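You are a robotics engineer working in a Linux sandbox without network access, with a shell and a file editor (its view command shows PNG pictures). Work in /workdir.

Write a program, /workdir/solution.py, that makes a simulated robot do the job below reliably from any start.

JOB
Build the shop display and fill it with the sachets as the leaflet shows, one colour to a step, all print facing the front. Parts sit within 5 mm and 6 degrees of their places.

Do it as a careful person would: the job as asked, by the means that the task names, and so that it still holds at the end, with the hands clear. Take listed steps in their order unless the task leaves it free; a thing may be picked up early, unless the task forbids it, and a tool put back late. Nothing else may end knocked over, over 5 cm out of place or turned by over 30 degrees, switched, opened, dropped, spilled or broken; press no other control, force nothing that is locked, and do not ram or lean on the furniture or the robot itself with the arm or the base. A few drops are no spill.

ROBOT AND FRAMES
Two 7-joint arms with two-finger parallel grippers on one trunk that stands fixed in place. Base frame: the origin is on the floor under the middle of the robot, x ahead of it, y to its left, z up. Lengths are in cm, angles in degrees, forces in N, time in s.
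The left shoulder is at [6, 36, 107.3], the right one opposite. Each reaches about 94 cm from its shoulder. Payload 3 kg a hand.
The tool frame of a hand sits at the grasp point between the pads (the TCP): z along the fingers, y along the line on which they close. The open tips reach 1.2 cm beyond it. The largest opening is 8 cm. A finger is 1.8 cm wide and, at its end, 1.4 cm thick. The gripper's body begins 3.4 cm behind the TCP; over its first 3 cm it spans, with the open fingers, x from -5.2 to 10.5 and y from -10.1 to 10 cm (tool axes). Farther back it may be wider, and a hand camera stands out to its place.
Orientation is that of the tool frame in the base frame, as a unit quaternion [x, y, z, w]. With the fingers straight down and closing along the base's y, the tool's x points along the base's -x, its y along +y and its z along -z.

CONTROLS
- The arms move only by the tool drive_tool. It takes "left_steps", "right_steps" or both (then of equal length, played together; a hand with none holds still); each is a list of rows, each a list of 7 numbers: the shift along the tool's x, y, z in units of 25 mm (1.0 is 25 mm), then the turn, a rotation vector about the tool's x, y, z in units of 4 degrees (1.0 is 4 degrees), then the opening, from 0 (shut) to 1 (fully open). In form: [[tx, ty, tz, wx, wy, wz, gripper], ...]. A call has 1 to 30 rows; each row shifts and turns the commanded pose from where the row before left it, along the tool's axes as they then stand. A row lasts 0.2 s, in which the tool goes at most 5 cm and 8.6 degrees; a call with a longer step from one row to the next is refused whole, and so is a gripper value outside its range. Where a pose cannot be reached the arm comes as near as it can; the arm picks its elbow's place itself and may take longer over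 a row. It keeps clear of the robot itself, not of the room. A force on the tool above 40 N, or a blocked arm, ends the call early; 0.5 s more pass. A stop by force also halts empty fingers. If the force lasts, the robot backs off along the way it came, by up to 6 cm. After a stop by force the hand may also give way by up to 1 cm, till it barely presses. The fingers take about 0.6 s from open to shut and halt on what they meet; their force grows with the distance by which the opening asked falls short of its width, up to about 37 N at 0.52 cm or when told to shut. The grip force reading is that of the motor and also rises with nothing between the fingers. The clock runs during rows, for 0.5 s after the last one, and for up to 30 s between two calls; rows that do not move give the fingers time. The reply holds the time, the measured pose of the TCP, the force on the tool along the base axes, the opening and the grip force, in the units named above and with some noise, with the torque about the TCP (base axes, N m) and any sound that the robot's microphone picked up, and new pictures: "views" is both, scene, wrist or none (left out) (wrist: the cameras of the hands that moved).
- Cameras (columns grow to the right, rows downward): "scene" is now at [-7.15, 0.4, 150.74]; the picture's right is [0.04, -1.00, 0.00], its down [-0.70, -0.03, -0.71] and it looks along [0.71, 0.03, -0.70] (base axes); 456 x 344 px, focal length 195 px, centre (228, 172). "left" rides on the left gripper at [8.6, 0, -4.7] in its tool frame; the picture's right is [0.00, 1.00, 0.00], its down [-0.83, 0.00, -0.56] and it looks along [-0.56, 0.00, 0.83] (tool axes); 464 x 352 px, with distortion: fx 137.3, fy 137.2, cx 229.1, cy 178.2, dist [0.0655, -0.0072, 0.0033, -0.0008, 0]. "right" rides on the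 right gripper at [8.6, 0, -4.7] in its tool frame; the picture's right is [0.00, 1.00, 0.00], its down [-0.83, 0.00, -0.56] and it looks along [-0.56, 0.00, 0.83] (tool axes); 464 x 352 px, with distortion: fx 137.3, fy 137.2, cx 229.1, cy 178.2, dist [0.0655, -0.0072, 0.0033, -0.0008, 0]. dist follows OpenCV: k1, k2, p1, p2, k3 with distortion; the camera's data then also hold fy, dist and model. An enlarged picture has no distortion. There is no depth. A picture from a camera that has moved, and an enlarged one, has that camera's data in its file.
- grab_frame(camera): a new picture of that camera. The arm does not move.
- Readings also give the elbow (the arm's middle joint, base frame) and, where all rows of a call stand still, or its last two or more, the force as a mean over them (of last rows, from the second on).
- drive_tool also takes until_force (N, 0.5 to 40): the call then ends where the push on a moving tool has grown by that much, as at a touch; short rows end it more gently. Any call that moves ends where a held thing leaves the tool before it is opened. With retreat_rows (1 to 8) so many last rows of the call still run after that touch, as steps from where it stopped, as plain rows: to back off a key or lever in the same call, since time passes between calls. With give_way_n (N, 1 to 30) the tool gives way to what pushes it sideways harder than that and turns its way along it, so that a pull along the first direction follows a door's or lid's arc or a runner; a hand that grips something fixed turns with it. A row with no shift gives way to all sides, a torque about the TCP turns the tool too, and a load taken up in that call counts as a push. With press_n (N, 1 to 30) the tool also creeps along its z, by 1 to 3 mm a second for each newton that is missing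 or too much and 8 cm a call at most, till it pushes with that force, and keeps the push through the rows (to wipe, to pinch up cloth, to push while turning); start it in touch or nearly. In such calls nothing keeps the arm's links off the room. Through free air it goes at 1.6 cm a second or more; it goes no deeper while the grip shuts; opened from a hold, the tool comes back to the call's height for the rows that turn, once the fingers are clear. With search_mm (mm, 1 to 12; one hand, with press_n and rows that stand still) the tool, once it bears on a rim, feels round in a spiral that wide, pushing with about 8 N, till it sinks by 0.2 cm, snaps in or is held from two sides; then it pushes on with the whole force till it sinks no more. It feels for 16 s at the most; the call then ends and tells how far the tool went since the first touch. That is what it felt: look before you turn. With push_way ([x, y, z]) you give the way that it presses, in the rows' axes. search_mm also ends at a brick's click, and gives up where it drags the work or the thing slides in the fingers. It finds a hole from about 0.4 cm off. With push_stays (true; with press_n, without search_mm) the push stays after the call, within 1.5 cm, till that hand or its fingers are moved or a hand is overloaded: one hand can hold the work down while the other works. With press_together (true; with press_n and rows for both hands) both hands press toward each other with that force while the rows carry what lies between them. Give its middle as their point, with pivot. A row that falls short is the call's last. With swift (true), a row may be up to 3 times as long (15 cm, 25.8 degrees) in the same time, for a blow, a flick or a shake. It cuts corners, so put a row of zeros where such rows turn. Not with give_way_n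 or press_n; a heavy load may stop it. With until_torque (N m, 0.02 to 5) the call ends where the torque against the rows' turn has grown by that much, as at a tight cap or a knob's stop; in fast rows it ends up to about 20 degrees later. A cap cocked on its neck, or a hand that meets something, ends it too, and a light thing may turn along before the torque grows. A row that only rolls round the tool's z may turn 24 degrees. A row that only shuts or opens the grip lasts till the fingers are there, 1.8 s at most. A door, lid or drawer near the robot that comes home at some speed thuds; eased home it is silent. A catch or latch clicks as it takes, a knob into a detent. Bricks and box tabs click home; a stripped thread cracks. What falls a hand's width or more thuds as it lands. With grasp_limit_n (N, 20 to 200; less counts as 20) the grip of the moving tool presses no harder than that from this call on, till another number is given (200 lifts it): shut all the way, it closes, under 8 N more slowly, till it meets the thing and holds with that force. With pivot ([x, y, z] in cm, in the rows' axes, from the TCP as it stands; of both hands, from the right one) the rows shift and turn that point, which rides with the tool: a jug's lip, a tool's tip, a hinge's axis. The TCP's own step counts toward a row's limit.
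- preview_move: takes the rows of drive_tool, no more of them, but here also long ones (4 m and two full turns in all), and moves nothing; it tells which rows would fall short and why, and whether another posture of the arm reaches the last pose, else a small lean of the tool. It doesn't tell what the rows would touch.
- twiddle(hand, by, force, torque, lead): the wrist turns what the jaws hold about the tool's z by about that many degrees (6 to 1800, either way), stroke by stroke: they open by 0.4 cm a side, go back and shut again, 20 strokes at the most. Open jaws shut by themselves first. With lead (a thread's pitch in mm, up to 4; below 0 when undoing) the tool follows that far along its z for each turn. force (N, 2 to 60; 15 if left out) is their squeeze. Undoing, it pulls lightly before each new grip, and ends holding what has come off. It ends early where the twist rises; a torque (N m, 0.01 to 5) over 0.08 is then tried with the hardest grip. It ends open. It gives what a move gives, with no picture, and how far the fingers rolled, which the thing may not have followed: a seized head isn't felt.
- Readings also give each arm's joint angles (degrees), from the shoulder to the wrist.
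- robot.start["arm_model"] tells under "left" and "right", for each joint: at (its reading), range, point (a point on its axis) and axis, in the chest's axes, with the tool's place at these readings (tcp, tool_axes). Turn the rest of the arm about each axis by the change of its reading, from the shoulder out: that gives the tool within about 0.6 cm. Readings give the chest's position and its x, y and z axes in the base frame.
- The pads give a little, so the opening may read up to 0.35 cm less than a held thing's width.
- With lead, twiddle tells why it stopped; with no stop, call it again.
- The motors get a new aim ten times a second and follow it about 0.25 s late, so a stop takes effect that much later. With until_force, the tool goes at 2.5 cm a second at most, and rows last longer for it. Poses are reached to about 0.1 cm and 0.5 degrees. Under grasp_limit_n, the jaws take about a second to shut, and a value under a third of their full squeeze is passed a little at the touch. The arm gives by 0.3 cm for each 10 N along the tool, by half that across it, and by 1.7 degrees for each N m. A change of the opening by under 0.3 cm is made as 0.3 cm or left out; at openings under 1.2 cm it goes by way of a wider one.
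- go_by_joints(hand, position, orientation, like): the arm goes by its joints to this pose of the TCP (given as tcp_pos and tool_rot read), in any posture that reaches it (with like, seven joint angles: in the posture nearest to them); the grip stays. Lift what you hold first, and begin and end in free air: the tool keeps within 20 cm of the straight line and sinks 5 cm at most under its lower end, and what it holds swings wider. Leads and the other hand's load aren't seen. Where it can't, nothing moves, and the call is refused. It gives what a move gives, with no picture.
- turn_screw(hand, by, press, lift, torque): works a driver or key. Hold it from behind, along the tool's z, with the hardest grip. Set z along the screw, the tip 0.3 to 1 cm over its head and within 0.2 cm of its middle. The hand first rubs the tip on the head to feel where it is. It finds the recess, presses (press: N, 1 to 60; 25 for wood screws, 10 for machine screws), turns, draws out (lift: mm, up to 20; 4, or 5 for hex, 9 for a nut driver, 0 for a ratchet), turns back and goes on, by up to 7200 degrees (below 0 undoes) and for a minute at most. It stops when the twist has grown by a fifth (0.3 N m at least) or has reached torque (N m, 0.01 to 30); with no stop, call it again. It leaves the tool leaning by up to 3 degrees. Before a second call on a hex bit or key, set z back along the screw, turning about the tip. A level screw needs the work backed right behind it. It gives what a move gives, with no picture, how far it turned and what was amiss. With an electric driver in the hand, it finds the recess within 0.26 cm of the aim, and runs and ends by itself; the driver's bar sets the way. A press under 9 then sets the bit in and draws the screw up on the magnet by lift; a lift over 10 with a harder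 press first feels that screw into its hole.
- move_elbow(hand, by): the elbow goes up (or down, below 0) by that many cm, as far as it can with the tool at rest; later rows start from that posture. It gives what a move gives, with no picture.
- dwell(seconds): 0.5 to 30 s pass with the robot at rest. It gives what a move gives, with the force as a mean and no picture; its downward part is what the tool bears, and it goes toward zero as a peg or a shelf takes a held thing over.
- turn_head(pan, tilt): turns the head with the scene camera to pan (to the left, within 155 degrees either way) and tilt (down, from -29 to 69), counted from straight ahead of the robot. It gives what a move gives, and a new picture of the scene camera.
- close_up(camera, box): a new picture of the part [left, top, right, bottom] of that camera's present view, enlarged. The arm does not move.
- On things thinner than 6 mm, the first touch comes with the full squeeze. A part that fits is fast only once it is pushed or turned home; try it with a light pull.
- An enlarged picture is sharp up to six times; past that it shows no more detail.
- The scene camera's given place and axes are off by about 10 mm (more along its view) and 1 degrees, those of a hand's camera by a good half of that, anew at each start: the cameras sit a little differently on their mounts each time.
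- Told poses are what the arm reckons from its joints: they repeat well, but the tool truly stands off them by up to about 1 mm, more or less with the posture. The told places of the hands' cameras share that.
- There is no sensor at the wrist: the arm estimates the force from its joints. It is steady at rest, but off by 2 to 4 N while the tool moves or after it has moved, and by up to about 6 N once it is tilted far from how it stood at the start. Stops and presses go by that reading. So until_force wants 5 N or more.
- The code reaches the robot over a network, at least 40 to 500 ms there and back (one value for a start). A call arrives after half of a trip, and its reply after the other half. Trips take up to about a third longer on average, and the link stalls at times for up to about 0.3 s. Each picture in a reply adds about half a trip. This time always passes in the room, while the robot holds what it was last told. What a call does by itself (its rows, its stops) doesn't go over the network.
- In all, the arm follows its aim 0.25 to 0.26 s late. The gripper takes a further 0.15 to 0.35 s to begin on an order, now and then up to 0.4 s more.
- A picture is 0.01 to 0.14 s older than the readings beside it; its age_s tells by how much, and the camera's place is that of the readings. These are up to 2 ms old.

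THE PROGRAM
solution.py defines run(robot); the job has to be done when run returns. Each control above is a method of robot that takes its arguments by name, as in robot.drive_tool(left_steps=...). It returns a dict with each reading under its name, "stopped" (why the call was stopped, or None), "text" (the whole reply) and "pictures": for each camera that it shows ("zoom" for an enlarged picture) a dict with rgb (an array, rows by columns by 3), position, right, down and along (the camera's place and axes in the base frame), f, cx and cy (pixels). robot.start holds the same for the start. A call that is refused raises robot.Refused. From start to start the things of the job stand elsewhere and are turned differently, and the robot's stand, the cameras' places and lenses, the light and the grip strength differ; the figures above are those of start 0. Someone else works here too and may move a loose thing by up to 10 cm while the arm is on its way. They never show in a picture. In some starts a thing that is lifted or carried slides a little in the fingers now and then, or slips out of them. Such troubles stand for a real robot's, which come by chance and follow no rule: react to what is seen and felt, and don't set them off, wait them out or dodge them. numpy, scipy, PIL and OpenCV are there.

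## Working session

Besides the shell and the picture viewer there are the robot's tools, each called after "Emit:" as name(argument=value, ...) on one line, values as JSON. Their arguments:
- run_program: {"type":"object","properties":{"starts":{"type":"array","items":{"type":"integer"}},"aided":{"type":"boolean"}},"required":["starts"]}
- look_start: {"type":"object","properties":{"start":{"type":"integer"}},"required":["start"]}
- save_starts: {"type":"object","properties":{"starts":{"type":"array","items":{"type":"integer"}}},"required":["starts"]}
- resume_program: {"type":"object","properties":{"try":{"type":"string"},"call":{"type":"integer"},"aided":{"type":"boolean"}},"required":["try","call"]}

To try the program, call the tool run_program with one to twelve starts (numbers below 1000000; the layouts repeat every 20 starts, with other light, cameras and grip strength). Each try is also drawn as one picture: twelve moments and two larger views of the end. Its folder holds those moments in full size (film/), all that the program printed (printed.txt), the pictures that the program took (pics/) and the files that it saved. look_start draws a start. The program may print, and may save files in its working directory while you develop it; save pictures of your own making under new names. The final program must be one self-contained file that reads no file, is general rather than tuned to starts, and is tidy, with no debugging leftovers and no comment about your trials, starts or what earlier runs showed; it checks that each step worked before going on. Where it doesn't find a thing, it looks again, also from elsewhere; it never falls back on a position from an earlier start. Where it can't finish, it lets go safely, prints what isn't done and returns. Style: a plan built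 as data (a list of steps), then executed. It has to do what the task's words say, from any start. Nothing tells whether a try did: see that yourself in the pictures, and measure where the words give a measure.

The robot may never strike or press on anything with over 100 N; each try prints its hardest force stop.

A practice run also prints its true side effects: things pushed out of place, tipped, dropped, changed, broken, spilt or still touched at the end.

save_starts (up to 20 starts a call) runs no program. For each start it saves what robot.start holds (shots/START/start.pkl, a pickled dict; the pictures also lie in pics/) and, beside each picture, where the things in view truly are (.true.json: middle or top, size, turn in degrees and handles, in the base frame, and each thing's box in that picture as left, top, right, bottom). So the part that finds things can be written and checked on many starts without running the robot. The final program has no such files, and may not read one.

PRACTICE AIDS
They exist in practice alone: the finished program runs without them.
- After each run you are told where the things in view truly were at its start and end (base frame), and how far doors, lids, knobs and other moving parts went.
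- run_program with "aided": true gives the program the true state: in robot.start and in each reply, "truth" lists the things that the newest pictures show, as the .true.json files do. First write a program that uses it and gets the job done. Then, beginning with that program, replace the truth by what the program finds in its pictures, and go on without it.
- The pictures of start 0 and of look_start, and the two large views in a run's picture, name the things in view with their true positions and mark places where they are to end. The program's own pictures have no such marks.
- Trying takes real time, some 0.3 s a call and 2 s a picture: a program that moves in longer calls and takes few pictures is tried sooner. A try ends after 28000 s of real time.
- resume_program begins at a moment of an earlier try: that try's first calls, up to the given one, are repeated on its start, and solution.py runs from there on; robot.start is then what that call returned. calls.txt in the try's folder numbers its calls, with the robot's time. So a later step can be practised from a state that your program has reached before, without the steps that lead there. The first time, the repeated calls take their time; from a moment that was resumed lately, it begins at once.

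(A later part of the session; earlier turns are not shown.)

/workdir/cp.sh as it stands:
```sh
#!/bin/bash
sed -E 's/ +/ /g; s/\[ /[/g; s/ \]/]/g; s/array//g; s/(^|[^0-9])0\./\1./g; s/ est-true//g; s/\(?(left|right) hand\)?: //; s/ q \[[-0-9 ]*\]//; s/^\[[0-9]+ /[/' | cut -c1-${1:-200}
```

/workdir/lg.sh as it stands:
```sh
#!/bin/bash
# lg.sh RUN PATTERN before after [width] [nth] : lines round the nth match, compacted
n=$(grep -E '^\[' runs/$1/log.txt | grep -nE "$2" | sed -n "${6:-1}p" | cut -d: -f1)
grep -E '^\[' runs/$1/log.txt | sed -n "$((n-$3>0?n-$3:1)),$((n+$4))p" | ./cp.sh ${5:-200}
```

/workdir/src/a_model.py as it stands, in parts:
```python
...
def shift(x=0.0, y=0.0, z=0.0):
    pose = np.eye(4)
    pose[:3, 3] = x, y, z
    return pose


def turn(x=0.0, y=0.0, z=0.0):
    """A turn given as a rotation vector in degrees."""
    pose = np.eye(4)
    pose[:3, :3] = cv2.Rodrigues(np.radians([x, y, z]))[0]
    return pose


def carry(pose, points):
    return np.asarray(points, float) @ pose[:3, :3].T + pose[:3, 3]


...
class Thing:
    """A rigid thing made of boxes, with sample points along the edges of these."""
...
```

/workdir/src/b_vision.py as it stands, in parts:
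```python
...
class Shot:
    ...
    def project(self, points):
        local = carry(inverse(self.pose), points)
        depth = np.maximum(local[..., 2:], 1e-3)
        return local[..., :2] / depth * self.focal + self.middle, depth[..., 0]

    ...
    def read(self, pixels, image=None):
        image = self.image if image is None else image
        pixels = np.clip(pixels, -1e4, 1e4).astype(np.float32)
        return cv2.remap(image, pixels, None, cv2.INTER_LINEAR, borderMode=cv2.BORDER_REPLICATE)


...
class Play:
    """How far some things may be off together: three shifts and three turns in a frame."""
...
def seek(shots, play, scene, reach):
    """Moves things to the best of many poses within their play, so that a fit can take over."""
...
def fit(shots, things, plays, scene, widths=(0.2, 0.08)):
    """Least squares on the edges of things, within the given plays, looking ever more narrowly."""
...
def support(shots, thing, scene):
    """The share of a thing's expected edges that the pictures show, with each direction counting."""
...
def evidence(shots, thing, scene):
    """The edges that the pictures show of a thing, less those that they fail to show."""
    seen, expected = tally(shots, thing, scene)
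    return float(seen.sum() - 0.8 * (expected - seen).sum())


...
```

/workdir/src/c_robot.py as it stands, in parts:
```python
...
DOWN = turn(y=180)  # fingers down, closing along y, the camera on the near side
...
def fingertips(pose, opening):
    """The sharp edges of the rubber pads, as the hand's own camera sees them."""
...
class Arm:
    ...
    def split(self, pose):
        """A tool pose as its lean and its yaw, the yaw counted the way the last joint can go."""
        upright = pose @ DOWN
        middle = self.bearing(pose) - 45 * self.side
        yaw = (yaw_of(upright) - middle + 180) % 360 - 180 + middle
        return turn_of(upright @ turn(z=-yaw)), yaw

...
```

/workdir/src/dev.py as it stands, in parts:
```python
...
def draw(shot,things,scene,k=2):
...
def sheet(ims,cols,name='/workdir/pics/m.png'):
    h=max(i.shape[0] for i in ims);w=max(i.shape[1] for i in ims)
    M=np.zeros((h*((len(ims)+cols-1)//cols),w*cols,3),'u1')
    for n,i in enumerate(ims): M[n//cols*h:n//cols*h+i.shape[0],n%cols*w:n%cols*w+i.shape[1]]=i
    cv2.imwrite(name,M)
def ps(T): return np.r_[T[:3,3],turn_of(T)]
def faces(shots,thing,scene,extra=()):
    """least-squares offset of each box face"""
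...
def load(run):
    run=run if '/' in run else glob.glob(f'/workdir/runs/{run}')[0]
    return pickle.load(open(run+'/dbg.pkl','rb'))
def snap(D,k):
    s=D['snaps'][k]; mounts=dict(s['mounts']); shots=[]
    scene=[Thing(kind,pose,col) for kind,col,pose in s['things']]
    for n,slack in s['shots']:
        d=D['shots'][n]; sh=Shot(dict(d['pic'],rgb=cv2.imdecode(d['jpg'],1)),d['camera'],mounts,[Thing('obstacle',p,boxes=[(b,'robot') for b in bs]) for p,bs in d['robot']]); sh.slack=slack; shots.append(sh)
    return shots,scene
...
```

View /workdir/pics/m.png

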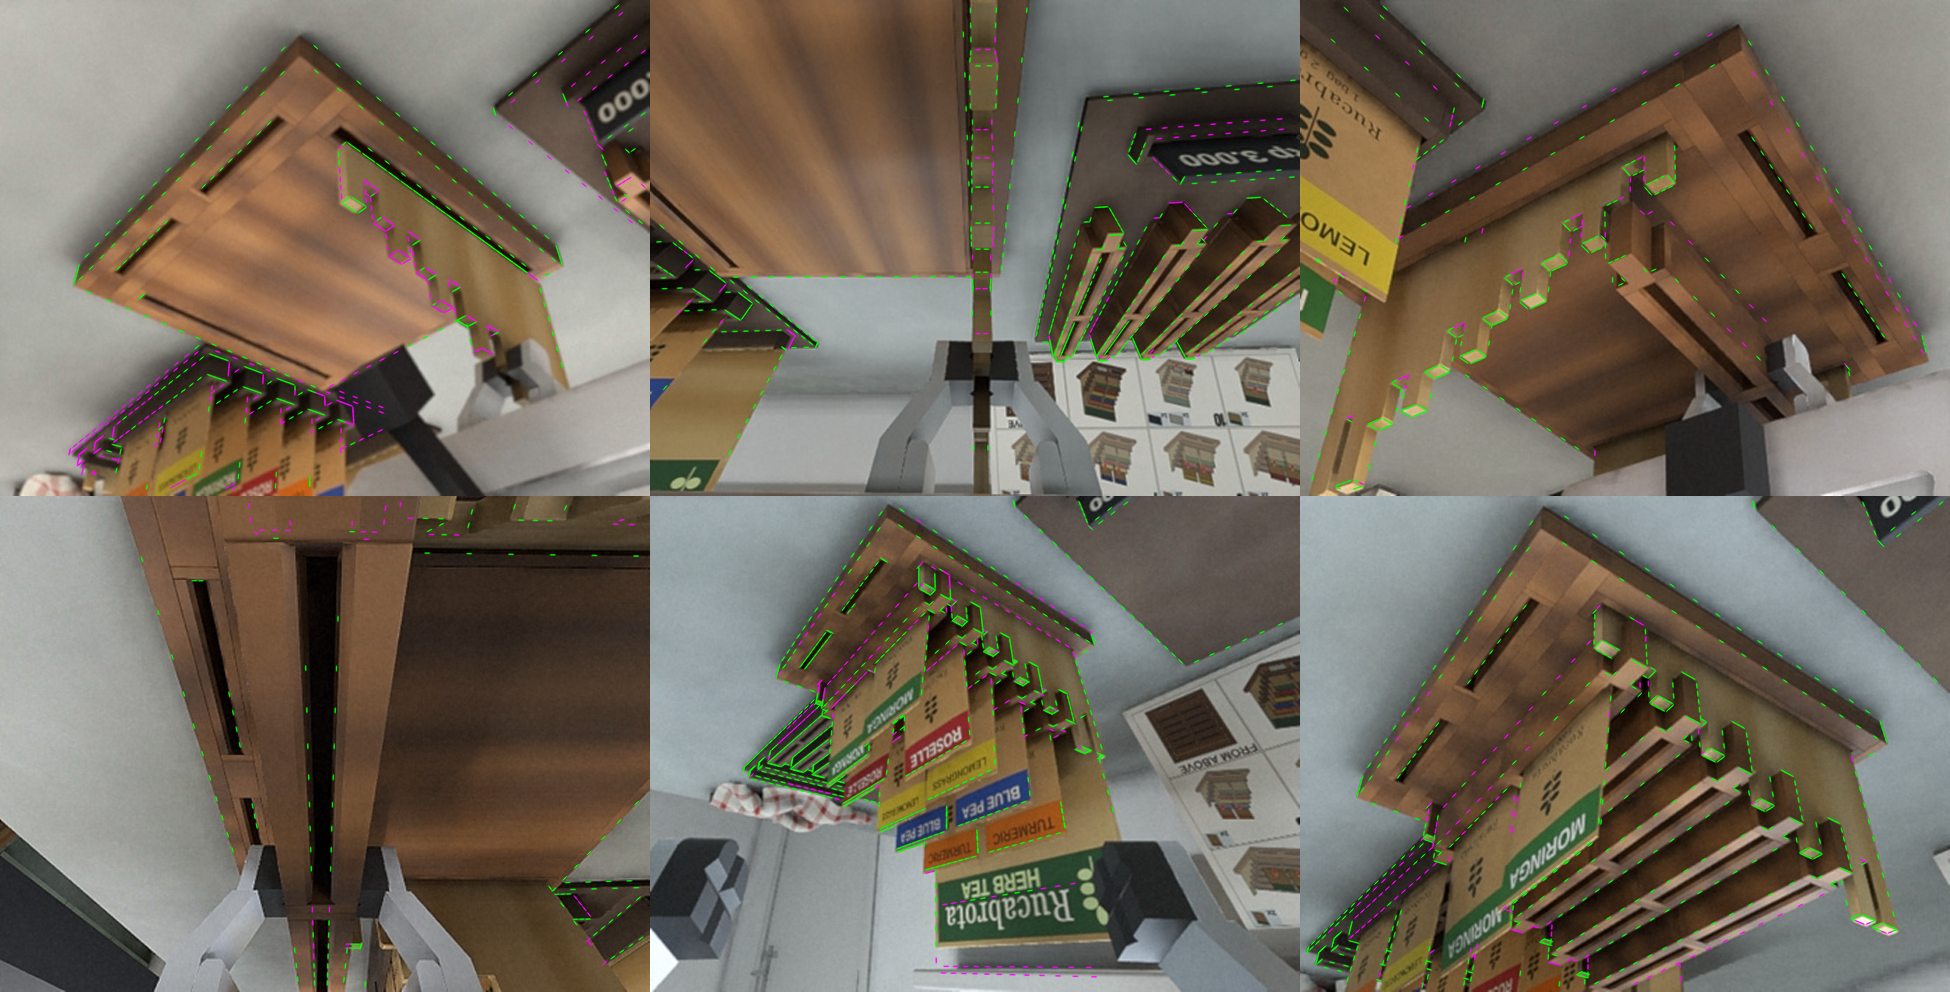

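```bash
cd /workdir && cat > /tmp/t.py <<'E'
exec(open('/workdir/src/dev.py').read())
import re
# true in-hand offsets vs the nominal grip
for r in ('1','13','8','18','4','14'):
    D=load('017_start'+r); out={}; seen=set()
    for l in open(f'runs/017_start{r}/log.txt'):
        m=re.match(r'\[\d+ c\d+ s(\d+)\] inhand \[([^\]]*)\]',l)
        if not m: continue
        k=int(m[1]); s=D['snaps'][k]
        if s['step'] in seen: continue
        seen.add(s['step']); c=np.array(m[2].split(),float)
        for pose,w,h,ih,_ in s['arms'].values():
            if h is None: continue
            p=Thing(s['things'][h][0],pose@inverse(shift(*c[:3])@turn(*c[3:]))@ih,s['things'][h][1])
            tr=[t for t in s['truth'] if p.kind in t['name'] and np.linalg.norm(p.centre-t['centre'])<2]
            if tr: out.setdefault(p.kind,[]).append(' '.join(f'{v*10:.0f}' for v in tr[0]['centre']-p.centre)+f"/{tr[0]['tilt']}")
    print(r,{k:', '.join(v) for k,v in out.items()})
D=load('017_start13'); shots,scene=snap(D,19); pose,w,h,ih,_=D['snaps'][19]['arms']['right']; p=scene[h]
for sh in shots: sh.slack=np.eye(4)
for ss in (shots[:1],shots[1:],shots):
    p0=p.pose=pose@inverse(shift(3.1,0,8.6)@turn(y=-12)@DOWN); print(support(ss,p,scene),end=' ')
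    seek(ss,Play([p],(.3,.3,.3,0,1,0),pose),scene,1.5); fit(ss,[p],[Play([p],(.3,.3,.3,1,2,1),pose)],scene,(.3,.15,.08)); print(ps(inverse(p0)@p.pose),support(ss,p,scene),evidence(ss,p,scene))
D=load('017_start1')
for k,s in enumerate(D['snaps']):
    if s['tag']=='ring' and k>90:
        shots,scene=snap(D,k); print(ps(inverse(scene[0].pose)@scene[20].pose)); faces(shots,scene[20],scene); break
print([(k,s['tag']) for k,s in enumerate(D['snaps']) if 88<k<101])
E
python3 /tmp/t.py; ./lg.sh 017_start13 "look side" 2 7;  ./lg.sh 017_start1 "inhand.*\] +<base" 0 7
```

```text
1 {'side': '-0 1 1/1, 1 0 1/1', 'rail': '-1 -1 1/0, 1 -1 1/1, -0 -1 2/0, -0 -1 1/0, 0 -2 -1/0', 'sachet': '-1 3 0/0, -1 3 0/0, -1 3 2/0, -1 3 1/0, -1 3 1/0, -1 4 1/0, -0 3 0/0, -1 4 -0/0'}
13 {'side': '-0 0 -1/0, -1 1 0/0', 'rail': '-0 -4 1/0, -0 -3 -1/1'}
8 {'side': '-0 -0 -1/0, 0 -0 1/1', 'rail': '-1 -1 -3/3, -1 0 -3/0, -0 1 -0/0, -0 -1 0/0, -1 -1 1/0', 'sachet': '1 2 1/0, 1 2 1/0, 1 3 1/0, 1 3 0/0, 1 1 0/0, 1 1 -0/0, 1 2 0/0, 1 2 1/0'}
18 {'side': '0 0 0/0, 1 -0 1/0', 'rail': '0 -2 1/0, 0 -0 -1/0, 0 1 -0/0, 1 0 0/0, -0 0 -1/0', 'sachet': '-1 3 1/1, -1 2 -0/0, -1 3 0/0, -1 2 1/0, -1 2 -0/0, -1 3 1/0, -1 4 -0/0, -1 3 0/0'}
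4 {'side': '-1 0 0/0, -1 -0 1/0', 'rail': '-0 -0 1/0, 0 -2 -0/1, 0 0 -0/1, 0 -1 -0/0, -1 -2 0/0', 'sachet': '-1 -1 -0/0, -2 -1 -0/0, -2 -1 -0/0, -2 -0 -0/1'}
14 {'side': '2 -1 1/0, -0 -1 -0/0', 'rail': '-1 -0 0/0, -1 -2 -1/0, -0 -1 -0/0, -0 -2 -2/1, 0 0 -1/1', 'sachet': '1 1 -3/0, 1 3 -0/0, 2 3 0/0, 1 4 -1/0, 1 3 -0/0, 1 4 -4/0, 2 4 1/0, 1 2 -1/0'}
0.127953769296427 [-0.32  0.36 -0.07  0.26  1.12  0.04] 0.55122387328175 35.875838955415645
0.5500870955548107 [-0.18  0.01 -0.15 -0.08 -0.26  0.25] 0.7390095725778694 27.88088566717083
0.261964356851166 [ 0.21  0.06 -0.61  0.34  0.25  0.6 ] 0.5923200914076059 57.10712685124657
[ 9.2  -0.31  8.15 -0.57 -0.86 -0.27]
header x-0.2:+0.01 x0.2:+0.04 y-10.7:-0.03 y-10.25:-0.07 y10.25:-0.03 y10.7:+0.06 z18:-0.06
[(89, 'step'), (90, 'look'), (91, 'display'), (92, 'display'), (93, 'display'), (94, 'trouble'), (95, 'ring'), (96, 'look'), (97, 'inspect'), (98, 'inspect'), (99, 'display'), (100, 'display')]
[c68 s18] mv r [74.43 -35.39 85.72] err [.13 . .16] .4 F [1.1 -1.5 1.7] w 2.16
[c69 s18] follow rack [.8] [-. .01 . . . -.13] 
[c69 s18] look side True .93 96.13 <side [-.02 -.06 .02] yaw -90.0 tilt 0>
[c70 s19] mv r [74.38 -35.34 85.72] err [.1 -.06 .17] .2 F [1.6 -1.3 1.5] w 2.16
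[c71 s19] mv r [74.38 -35.34 81.22] err [.04 .05 .14] .2 F [.7 -1.9 2.8] w 2.16
[c72 s19] mv r [74.38 -35.34 81.22] err [.04 .04 .13] .2 F [.8 -2. 2.7] w .58
[c73 s19] mv r [74.38 -35.33 83.42] err [-.01 -.06 .11] .3 F [1.3 -1.5 1.1] w .58
[c74 s19] mv r [66.22 12.57 83.9] err [.2 .12 .22] .3 F [.3 -1.1 1.4] w .58
[c75 s19] mv r [66.22 12.57 83.9] err [.13 .06 .2] .3 F [.5 -1.1 1.1] w .58
[c76 s19] follow base [.94] [.03 -. . . . .24] <base [.02 .18 .] yaw -94.0 tilt 0>
[c375 s91] inhand [-.36 . -.06 . .01 .] [39, 39] [.82, .63] <base [.12 -.06 .] yaw -87.0 tilt 0>
[c376 s92] mv r [69.68 2.15 102.77] err [.02 .01 -.02] .4 F [.1 .3 .6] w .39
[c377 s92] mv r [69.65 2.5 101.45] err [.04 .06 -.04] .5 F [-.9 .1 .8] w .39
[c377 s92] entry header 0 True .73 [-.01 -. .01] [-.9 .1 .8]
[c378 s92] mv r [69.65 2.5 98.8] err [.15 -.23 .62] .6 F [-1.2 -2.9 3.] w .39 STOP row 9 touch
[c378 s92] seat [.15 -.22 .68 .07 -.08 -.6] [-1.2 -2.9 3.]
[c379 s92] mv r [69.8 2.27 103.44] err [-.1 .22 -.09] .5 F [.5 1.5 -2.5] w .39
[c380 s92] mv r [69.66 2.5 103.44] err [-.13 .22 -.09] .4 F [-.7 -.5 -1.6] w .39
```

```bash
cd /workdir && cat > /tmp/t.py <<'E'
exec(open('/workdir/src/dev.py').read())
D=load('017_start13'); ims=[]
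shots,scene=snap(D,3); pose=D['snaps'][3]['arms']['left'][0]; sh=shots[-1]; sh.robot_parts=[]
ims.append(draw(sh,[fingertips(pose,8)],[],1.4))
shots,scene=snap(D,19); pose,w,h,ih,_=D['snaps'][19]['arms']['right']; p=scene[h]
print([ps(inverse(s.told)@s.slack@s.told) for s in shots])
for sh in shots: sh.slack=np.eye(4)
p.pose=pose@inverse(shift(3.1,0,8.6)@turn(y=-12)@DOWN)
ims.append(draw(shots[0],scene,scene,1.4))
shots,scene=snap(D,23); ims.append(draw(shots[0],scene,scene,1.4))
sheet(ims,3)
E
python3 /tmp/t.py
```

```text
[array([-0.11,  0.04,  0.  , -0.  , -0.07,  0.02]), array([ 0.01,  0.01,  0.  , -0.03,  0.03, -0.01])]
```

View /workdir/pics/m.png

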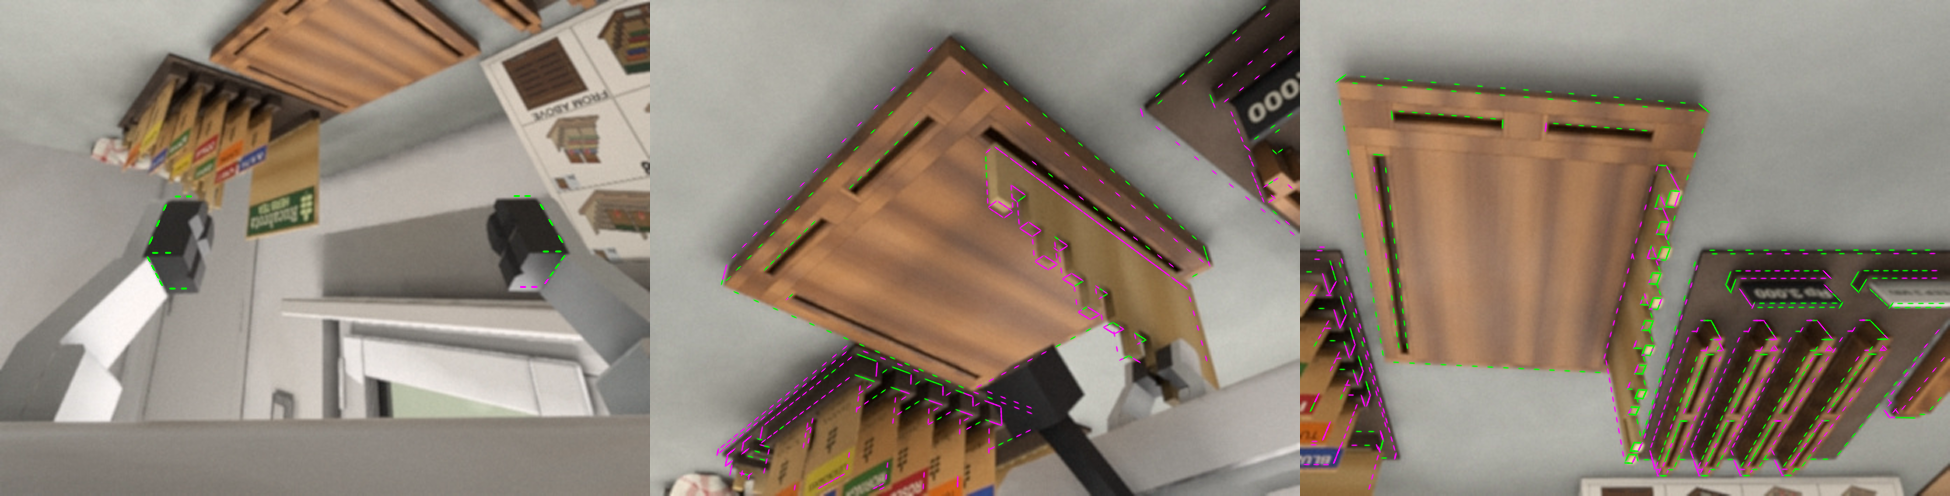

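```bash
cd /workdir && cat >> src/dev.py <<'E'
def rectify(shot,pose,o,u,v,w,h,ppc):
    """picture of the plane through o spanned by u (right), v (down) in the frame pose; ticks each cm"""
    U,V=np.meshgrid((np.arange(int(w*ppc))+.5)/ppc,(np.arange(int(h*ppc))+.5)/ppc)
    P=np.array(o,float)+U[...,None]*np.array(u,float)+V[...,None]*np.array(v,float)
    im=shot.read(shot.project(carry(pose,P))[0],shot.rgb)[...,::-1].copy()
    for k in range(int(w)+1): im[:6,min(int(k*ppc),im.shape[1]-1)]=(0,255,0)
    for k in range(int(h)+1): im[min(int(k*ppc),im.shape[0]-1),:6]=(0,255,0)
    return im
E
cat > /tmp/t.py <<'E'
exec(open('/workdir/src/dev.py').read())
ims=[]
D=load('017_start1')
shots,scene=snap(D,97); h=scene[20]; ims.append(rectify(shots[0],h.pose,(-.2,12,7),(0,-1,0),(0,0,-1),24,9,26))
shots,scene=snap(D,98); h=scene[20]; ims.append(rectify(shots[0],h.pose,(.2,12,7),(0,-1,0),(0,0,-1),24,9,26))
shots,scene=snap(D,93); ims.append(rectify(shots[0],scene[0].pose,(8.8,12,30),(0,-1,0),(0,0,-1),24,22,20))
for r,k in (('1',27),('18',31),('4',35)):
    D=load('017_start'+r); s=D['snaps'][k]; shots,scene=snap(D,k); p=scene[s['arms']['left'][2]]
    im=rectify(shots[1],p.pose,(-1.5,-4*np.sign(p.pose[1,1]),2.8),(0,-np.sign(p.pose[1,1]),0),(1,0,0),8,3,78); ims.append(im)
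    g=np.abs(np.diff(np.log(im[:,150:300].mean((1,2))+12))); i=[k for k in range(7,len(g)-1) if g[k]>g[k-1] and g[k]>=g[k+1] and g[k]>.025]; print((np.array(i)+1)/78-1.5,g[i])
sheet(ims,3)
E
python3 /tmp/t.py
```

```text
Traceback (most recent call last):
  File "/tmp/t.py", line 8, in <module>
    D=load('017_start'+r); s=D['snaps'][k]; shots,scene=snap(D,k); p=scene[s['arms']['left'][2]]
                                                                     ~~~~~^^^^^^^^^^^^^^^^^^^^^^
TypeError: list indices must be integers or slices, not NoneType
```

```bash
cd /workdir && sed -i "s/D=load('017_start'+r); s=D\['snaps'\]\[k\];/D=load('017_start'+r); k=next(i for i,s in enumerate(D['snaps']) if i>=k and s['arms']['left'][2]); s=D['snaps'][k];/" /tmp/t.py && python3 /tmp/t.py
```

```text
[-1.1  -0.22 -0.15  0.21  1.19  1.29] [0.03 0.15 0.16 0.23 0.04 0.03]
[-0.08  0.    0.19  0.27  1.24  1.29] [0.09 0.1  0.06 0.11 0.03 0.03]
[-1.14 -0.44 -0.21 -0.14  0.1   0.17] [0.09 0.03 0.19 0.1  0.04 0.23]
```

View /workdir/pics/m.png

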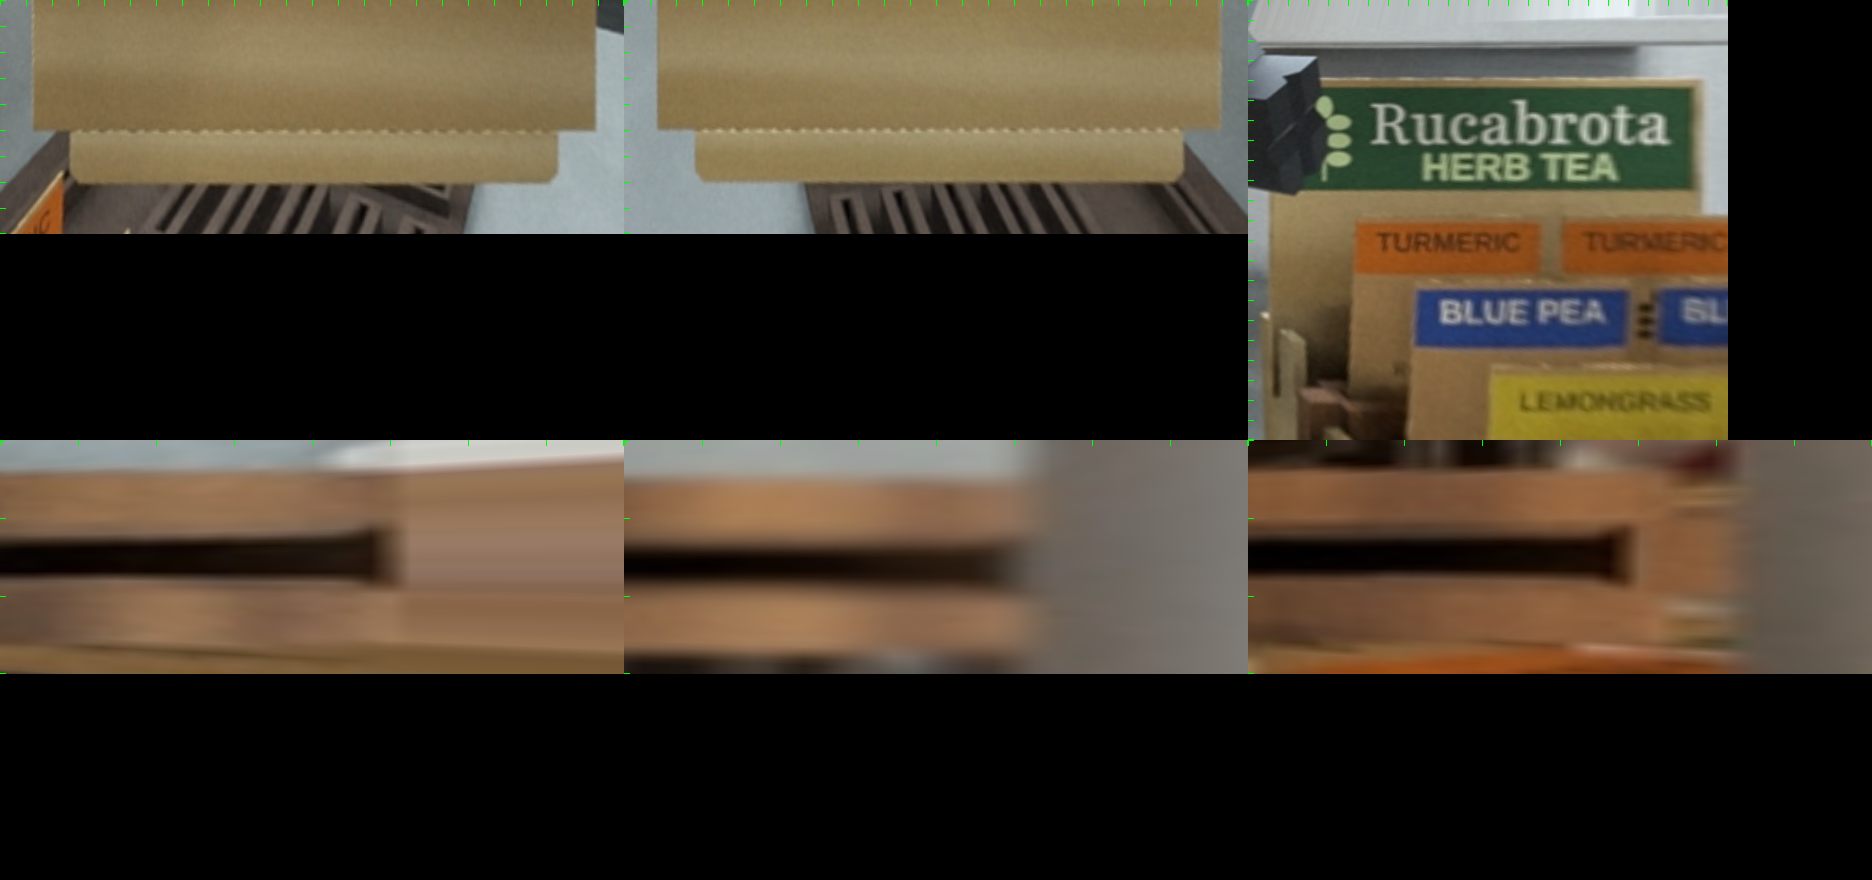

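```bash
cd /workdir && echo 14; grep -E "placed|entry|seat " runs/017_start14/log.txt | ./cp.sh 120 | sed -n '19,21p;40,48p'; python3 - <<'E'
import pickle
D=pickle.load(open('runs/017_start14/dbg.pkl','rb')); o=None
for k,s in enumerate(D['snaps']):
    r=[t['centre'] for t in s['truth'] if 'rail' in t['name'] and (t['centre'][2]>81.5 or t['centre'][1]<0)]
    if k>47 and r and (o is None or abs(sum(r[0])-sum(o))>.5): print(k,s['tag'],s['call'],r); o=r[0]
E
echo 4; grep -E "placed.*sachet|search|grip red|inspect" runs/017_start4/log.txt | ./cp.sh 170 | head -8; echo 18; ./lg.sh 017_start18 "STEP 24" 0 14 150;  ./lg.sh 017_start18 "does not reach" 4 0 150; grep -h "follow rack" runs/017_start{1,18}/log.txt | ./cp.sh 90 | sed -n '7,15p;22,30p'
```

```text
14
[c211 s46] entry rail 0 True .69 [.01 .01 .02] [2.7 -1.7 -.4]
[c212 s46] seat [-.02 .04 .03 -.12 -.09 .2] [2.5 -1.4 -.1]
[c216 s47] placed ('rail', 3) .8 [.07 .1 -.01 .01 -.08 .12] <rail [-.02 .02 -.] yaw 84.0 tilt 0>
[c326 s74] entry yellow sachet 0 True .67 [-.02 .06 -.] [.5 2.3 1.1]
[c327 s74] seat [. -.04 .12 -.39 .06 -.11] [1.6 1. 2.1]
[c331 s75] placed ('sachet', 2, -1) 1.0 [-.18 -.09 .01 . 5.47 -.06] <sachet [.12 .07 -.01] yaw -95.0 tilt 3>
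[c342 s78] entry blue sachet 0 True .67 [.08 .04 .06] [1.3 1.5 1.1]
[c343 s78] seat [.12 -.05 .11 -.33 -.2 -.2] [.2 1. 3.]
[c347 s79] placed ('sachet', 3, 1) .67 [-.17 . .01 . 4.97 .04] <sachet [.17 .11 -.] yaw -96.0 tilt 1>
[c361 s83] entry blue sachet 0 True .7 [-.02 .02 .01] [1.3 1.7 .9]
[c362 s83] seat [.1 -.08 .09 -.41 -.14 -.46] [-.6 1.4 3.]
[c366 s84] placed ('sachet', 3, -1) .82 [-.17 -.06 . . 3.24 -.05] <sachet [.18 .02 .01] yaw -96.0 tilt 0>
49 display 226 [[64.1, 7.1, 85.4], [64.0, 7.1, 85.4]]
50 display 233 [[64.0, 7.1, 82.4]]
103 inspect 482 [[53.0, -9.1, 75.6]]
4
[c188 s48] placed ('sachet', 0, 1) .93 [-.06 -. . . 1.17 -.06] <sachet [.18 -.11 .01] yaw -85.0 tilt 0>
[c204 s52] placed ('sachet', 0, -1) .89 [-.05 . . . .66 -.2] <sachet [.2 -.2 .01] yaw -85.0 tilt 0>
[c220 s56] placed ('sachet', 1, 1) .55 [-.07 -. -. -.01 -5.12 -.14] <sachet [-.11 -.11 -.01] yaw -85.0 tilt 3>
[c236 s60] placed ('sachet', 1, -1) .0 [-.11 -. . -. -.87 -.31] <sachet [.25 -.13 .01] yaw -85.0 tilt 3>
[c252 s61] search red sachet 51.57 .71 [63.22 -21.82 71.87 -7.32 .59 179.4] <sachet [-3.7 .21 -.73] yaw -90.0 tilt 4>
[c253 s62] grip red sachet right 1.34 (0, 0, 2.0, .15, .98) [-. -. 9.67 127.28 -127.28 -.] 4.69 1.9
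[c263 s63] inspect red sachet [13.29 8.36 19.7 18.61] [-. -.31 8.89 -127.27 127.27 .02] <sachet [3.21 -.31 12.31] yaw -85.0 tilt 3>
[c266 s64] inspect red sachet [34.81 27.08 31.6 34.61] [. -.29 8.77 127.07 -127.07 .45] <sachet [2.64 -.27 11.38] yaw -85.0 tilt 3>
18
[c365 s87] STEP 24 draw the header within reach
[c366 s88] mv l [52. 62. 104.] err [.01 -.03 -.01] .4 F [-1.1 -.5 -1.1] w 8.01
[c367 s88] mv r [68.59 -36.58 99.63] err [-.08 -.01 .09] .6 F [-1.6 -2.2 -1.4] w 7.98
[c368 s88] follow rack [.92] [-.12 .05 . . . -.06] 
[c369 s89] mv r [68.21 -36.21 78.4] err [-.04 -.02 -.02] .4 F [-1.4 -.8 .9] w 6.97
[c370 s89] follow rack [.61, .61, .61] [.14 -.11 . . . .12] 
[c371 s89] mv r [69.35 -36.33 74.9] err [-.01 -.01 .88] .5 F [-.3 -.6 .3] w 6.97 STOP row 8 touch
[c372 s89] mv r [69.34 -36.34 75.78] err [.02 .01 .02] .1 F [-.9 -2. .8] w .0
[c373 s89] mv r [61.88 -36.78 75.78] err [-.02 -.06 -.05] .2 F [-.3 -3.1 1.2] w .0
[c374 s89] mv r [61.88 -36.78 75.78] err [-.05 -.03 -.04] .1 F [-1. -2.8 1.1] w 6.99
[c375 s89] mv r [61.38 -36.78 78.78] err [-. -.01 -.03] .1 F [-.5 -.8 .1] w 7.02
[c376 s89] mv r [61.15 -37.09 99.63] err [.08 -.1 -.02] .4 F [-1.8 -.5 .9] w 8.01
[c377 s89] follow rack [.51, .5, .63] [4.2 .59 . . . -.05] 
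[c378 s90] mv r [65.09 -36.16 78.4] err [-.05 .02 -.08] .3 F [-.9 .9 -.6] w 6.99
[c379 s90] follow rack [.38, .38, .6] [3.73 -.11 . . . -.19] 
[c424 s98] follow rack [.36, .53, .64] [4.55 .63 . . . .19] 
[c425 s99] mv r [88.8 -32.6 93.83] err [-5.43 -.1 4.84] .3 F [. -2. .9] w 3.02 EXTRA {'right hand out of reach, approached as far as the arm can': 'ro
[c426 s99] mv r [88.8 -32.6 93.83] err [-5.43 -.19 4.71] .3 F [-1.3 -.4 1.7] w 3.02 EXTRA {'right hand out of reach, approached as far as the arm can'
[c427 s99] mv r [88.8 -32.6 93.83] err [-5.37 -.19 4.63] .2 F [-.9 -1. -.2] w 3.02 EXTRA {'right hand out of reach, approached as far as the arm can':
[c427 s99] TROUBLE the right hand does not reach its place
[c224 s55] follow rack [.75] [.04 . . . . .04] 
[c256 s61] follow rack [.61, .61, .61] [-. -.04 . . . .06] 
[c272 s65] follow rack [.73] [-.54 .07 . . . -.48] 
[c288 s69] follow rack [.68, .68, .68] [.1 -.04 . . . .27] 
[c304 s73] follow rack [.72, .72, .72] [.01 .06 . . . .28] 
[c320 s77] follow rack [.7, .7, .7] [-.06 -.06 . . . -.17] 
[c336 s81] follow rack [.66, .66, .66] [.06 .05 . . . .16] 
[c352 s85] follow rack [.79] [-.09 -.05 . . . -.14] 
[c368 s90] follow rack [.82] [.05 .1 . . . .05] 
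[c239 s56] follow rack [.74] [.05 .06 . . . -.06] 
[c255 s60] follow rack [.68, .68, .68] [-.07 -.07 . . . .16] 
[c271 s64] follow rack [.83] [-.39 .13 . . . -.56] 
[c287 s68] follow rack [.64, .64, .63] [.05 -.03 . . . .27] 
[c303 s72] follow rack [.74] [.05 -. . . . .29] 
[c319 s76] follow rack [.68, .68, .68] [-.06 -.01 . . . -.14] 
[c335 s80] follow rack [.76] [.06 .01 . . . .11] 
[c351 s84] follow rack [.83] [-.08 .01 . . . -.06] 
[c368 s88] follow rack [.92] [-.12 .05 . . . -.06] 
```

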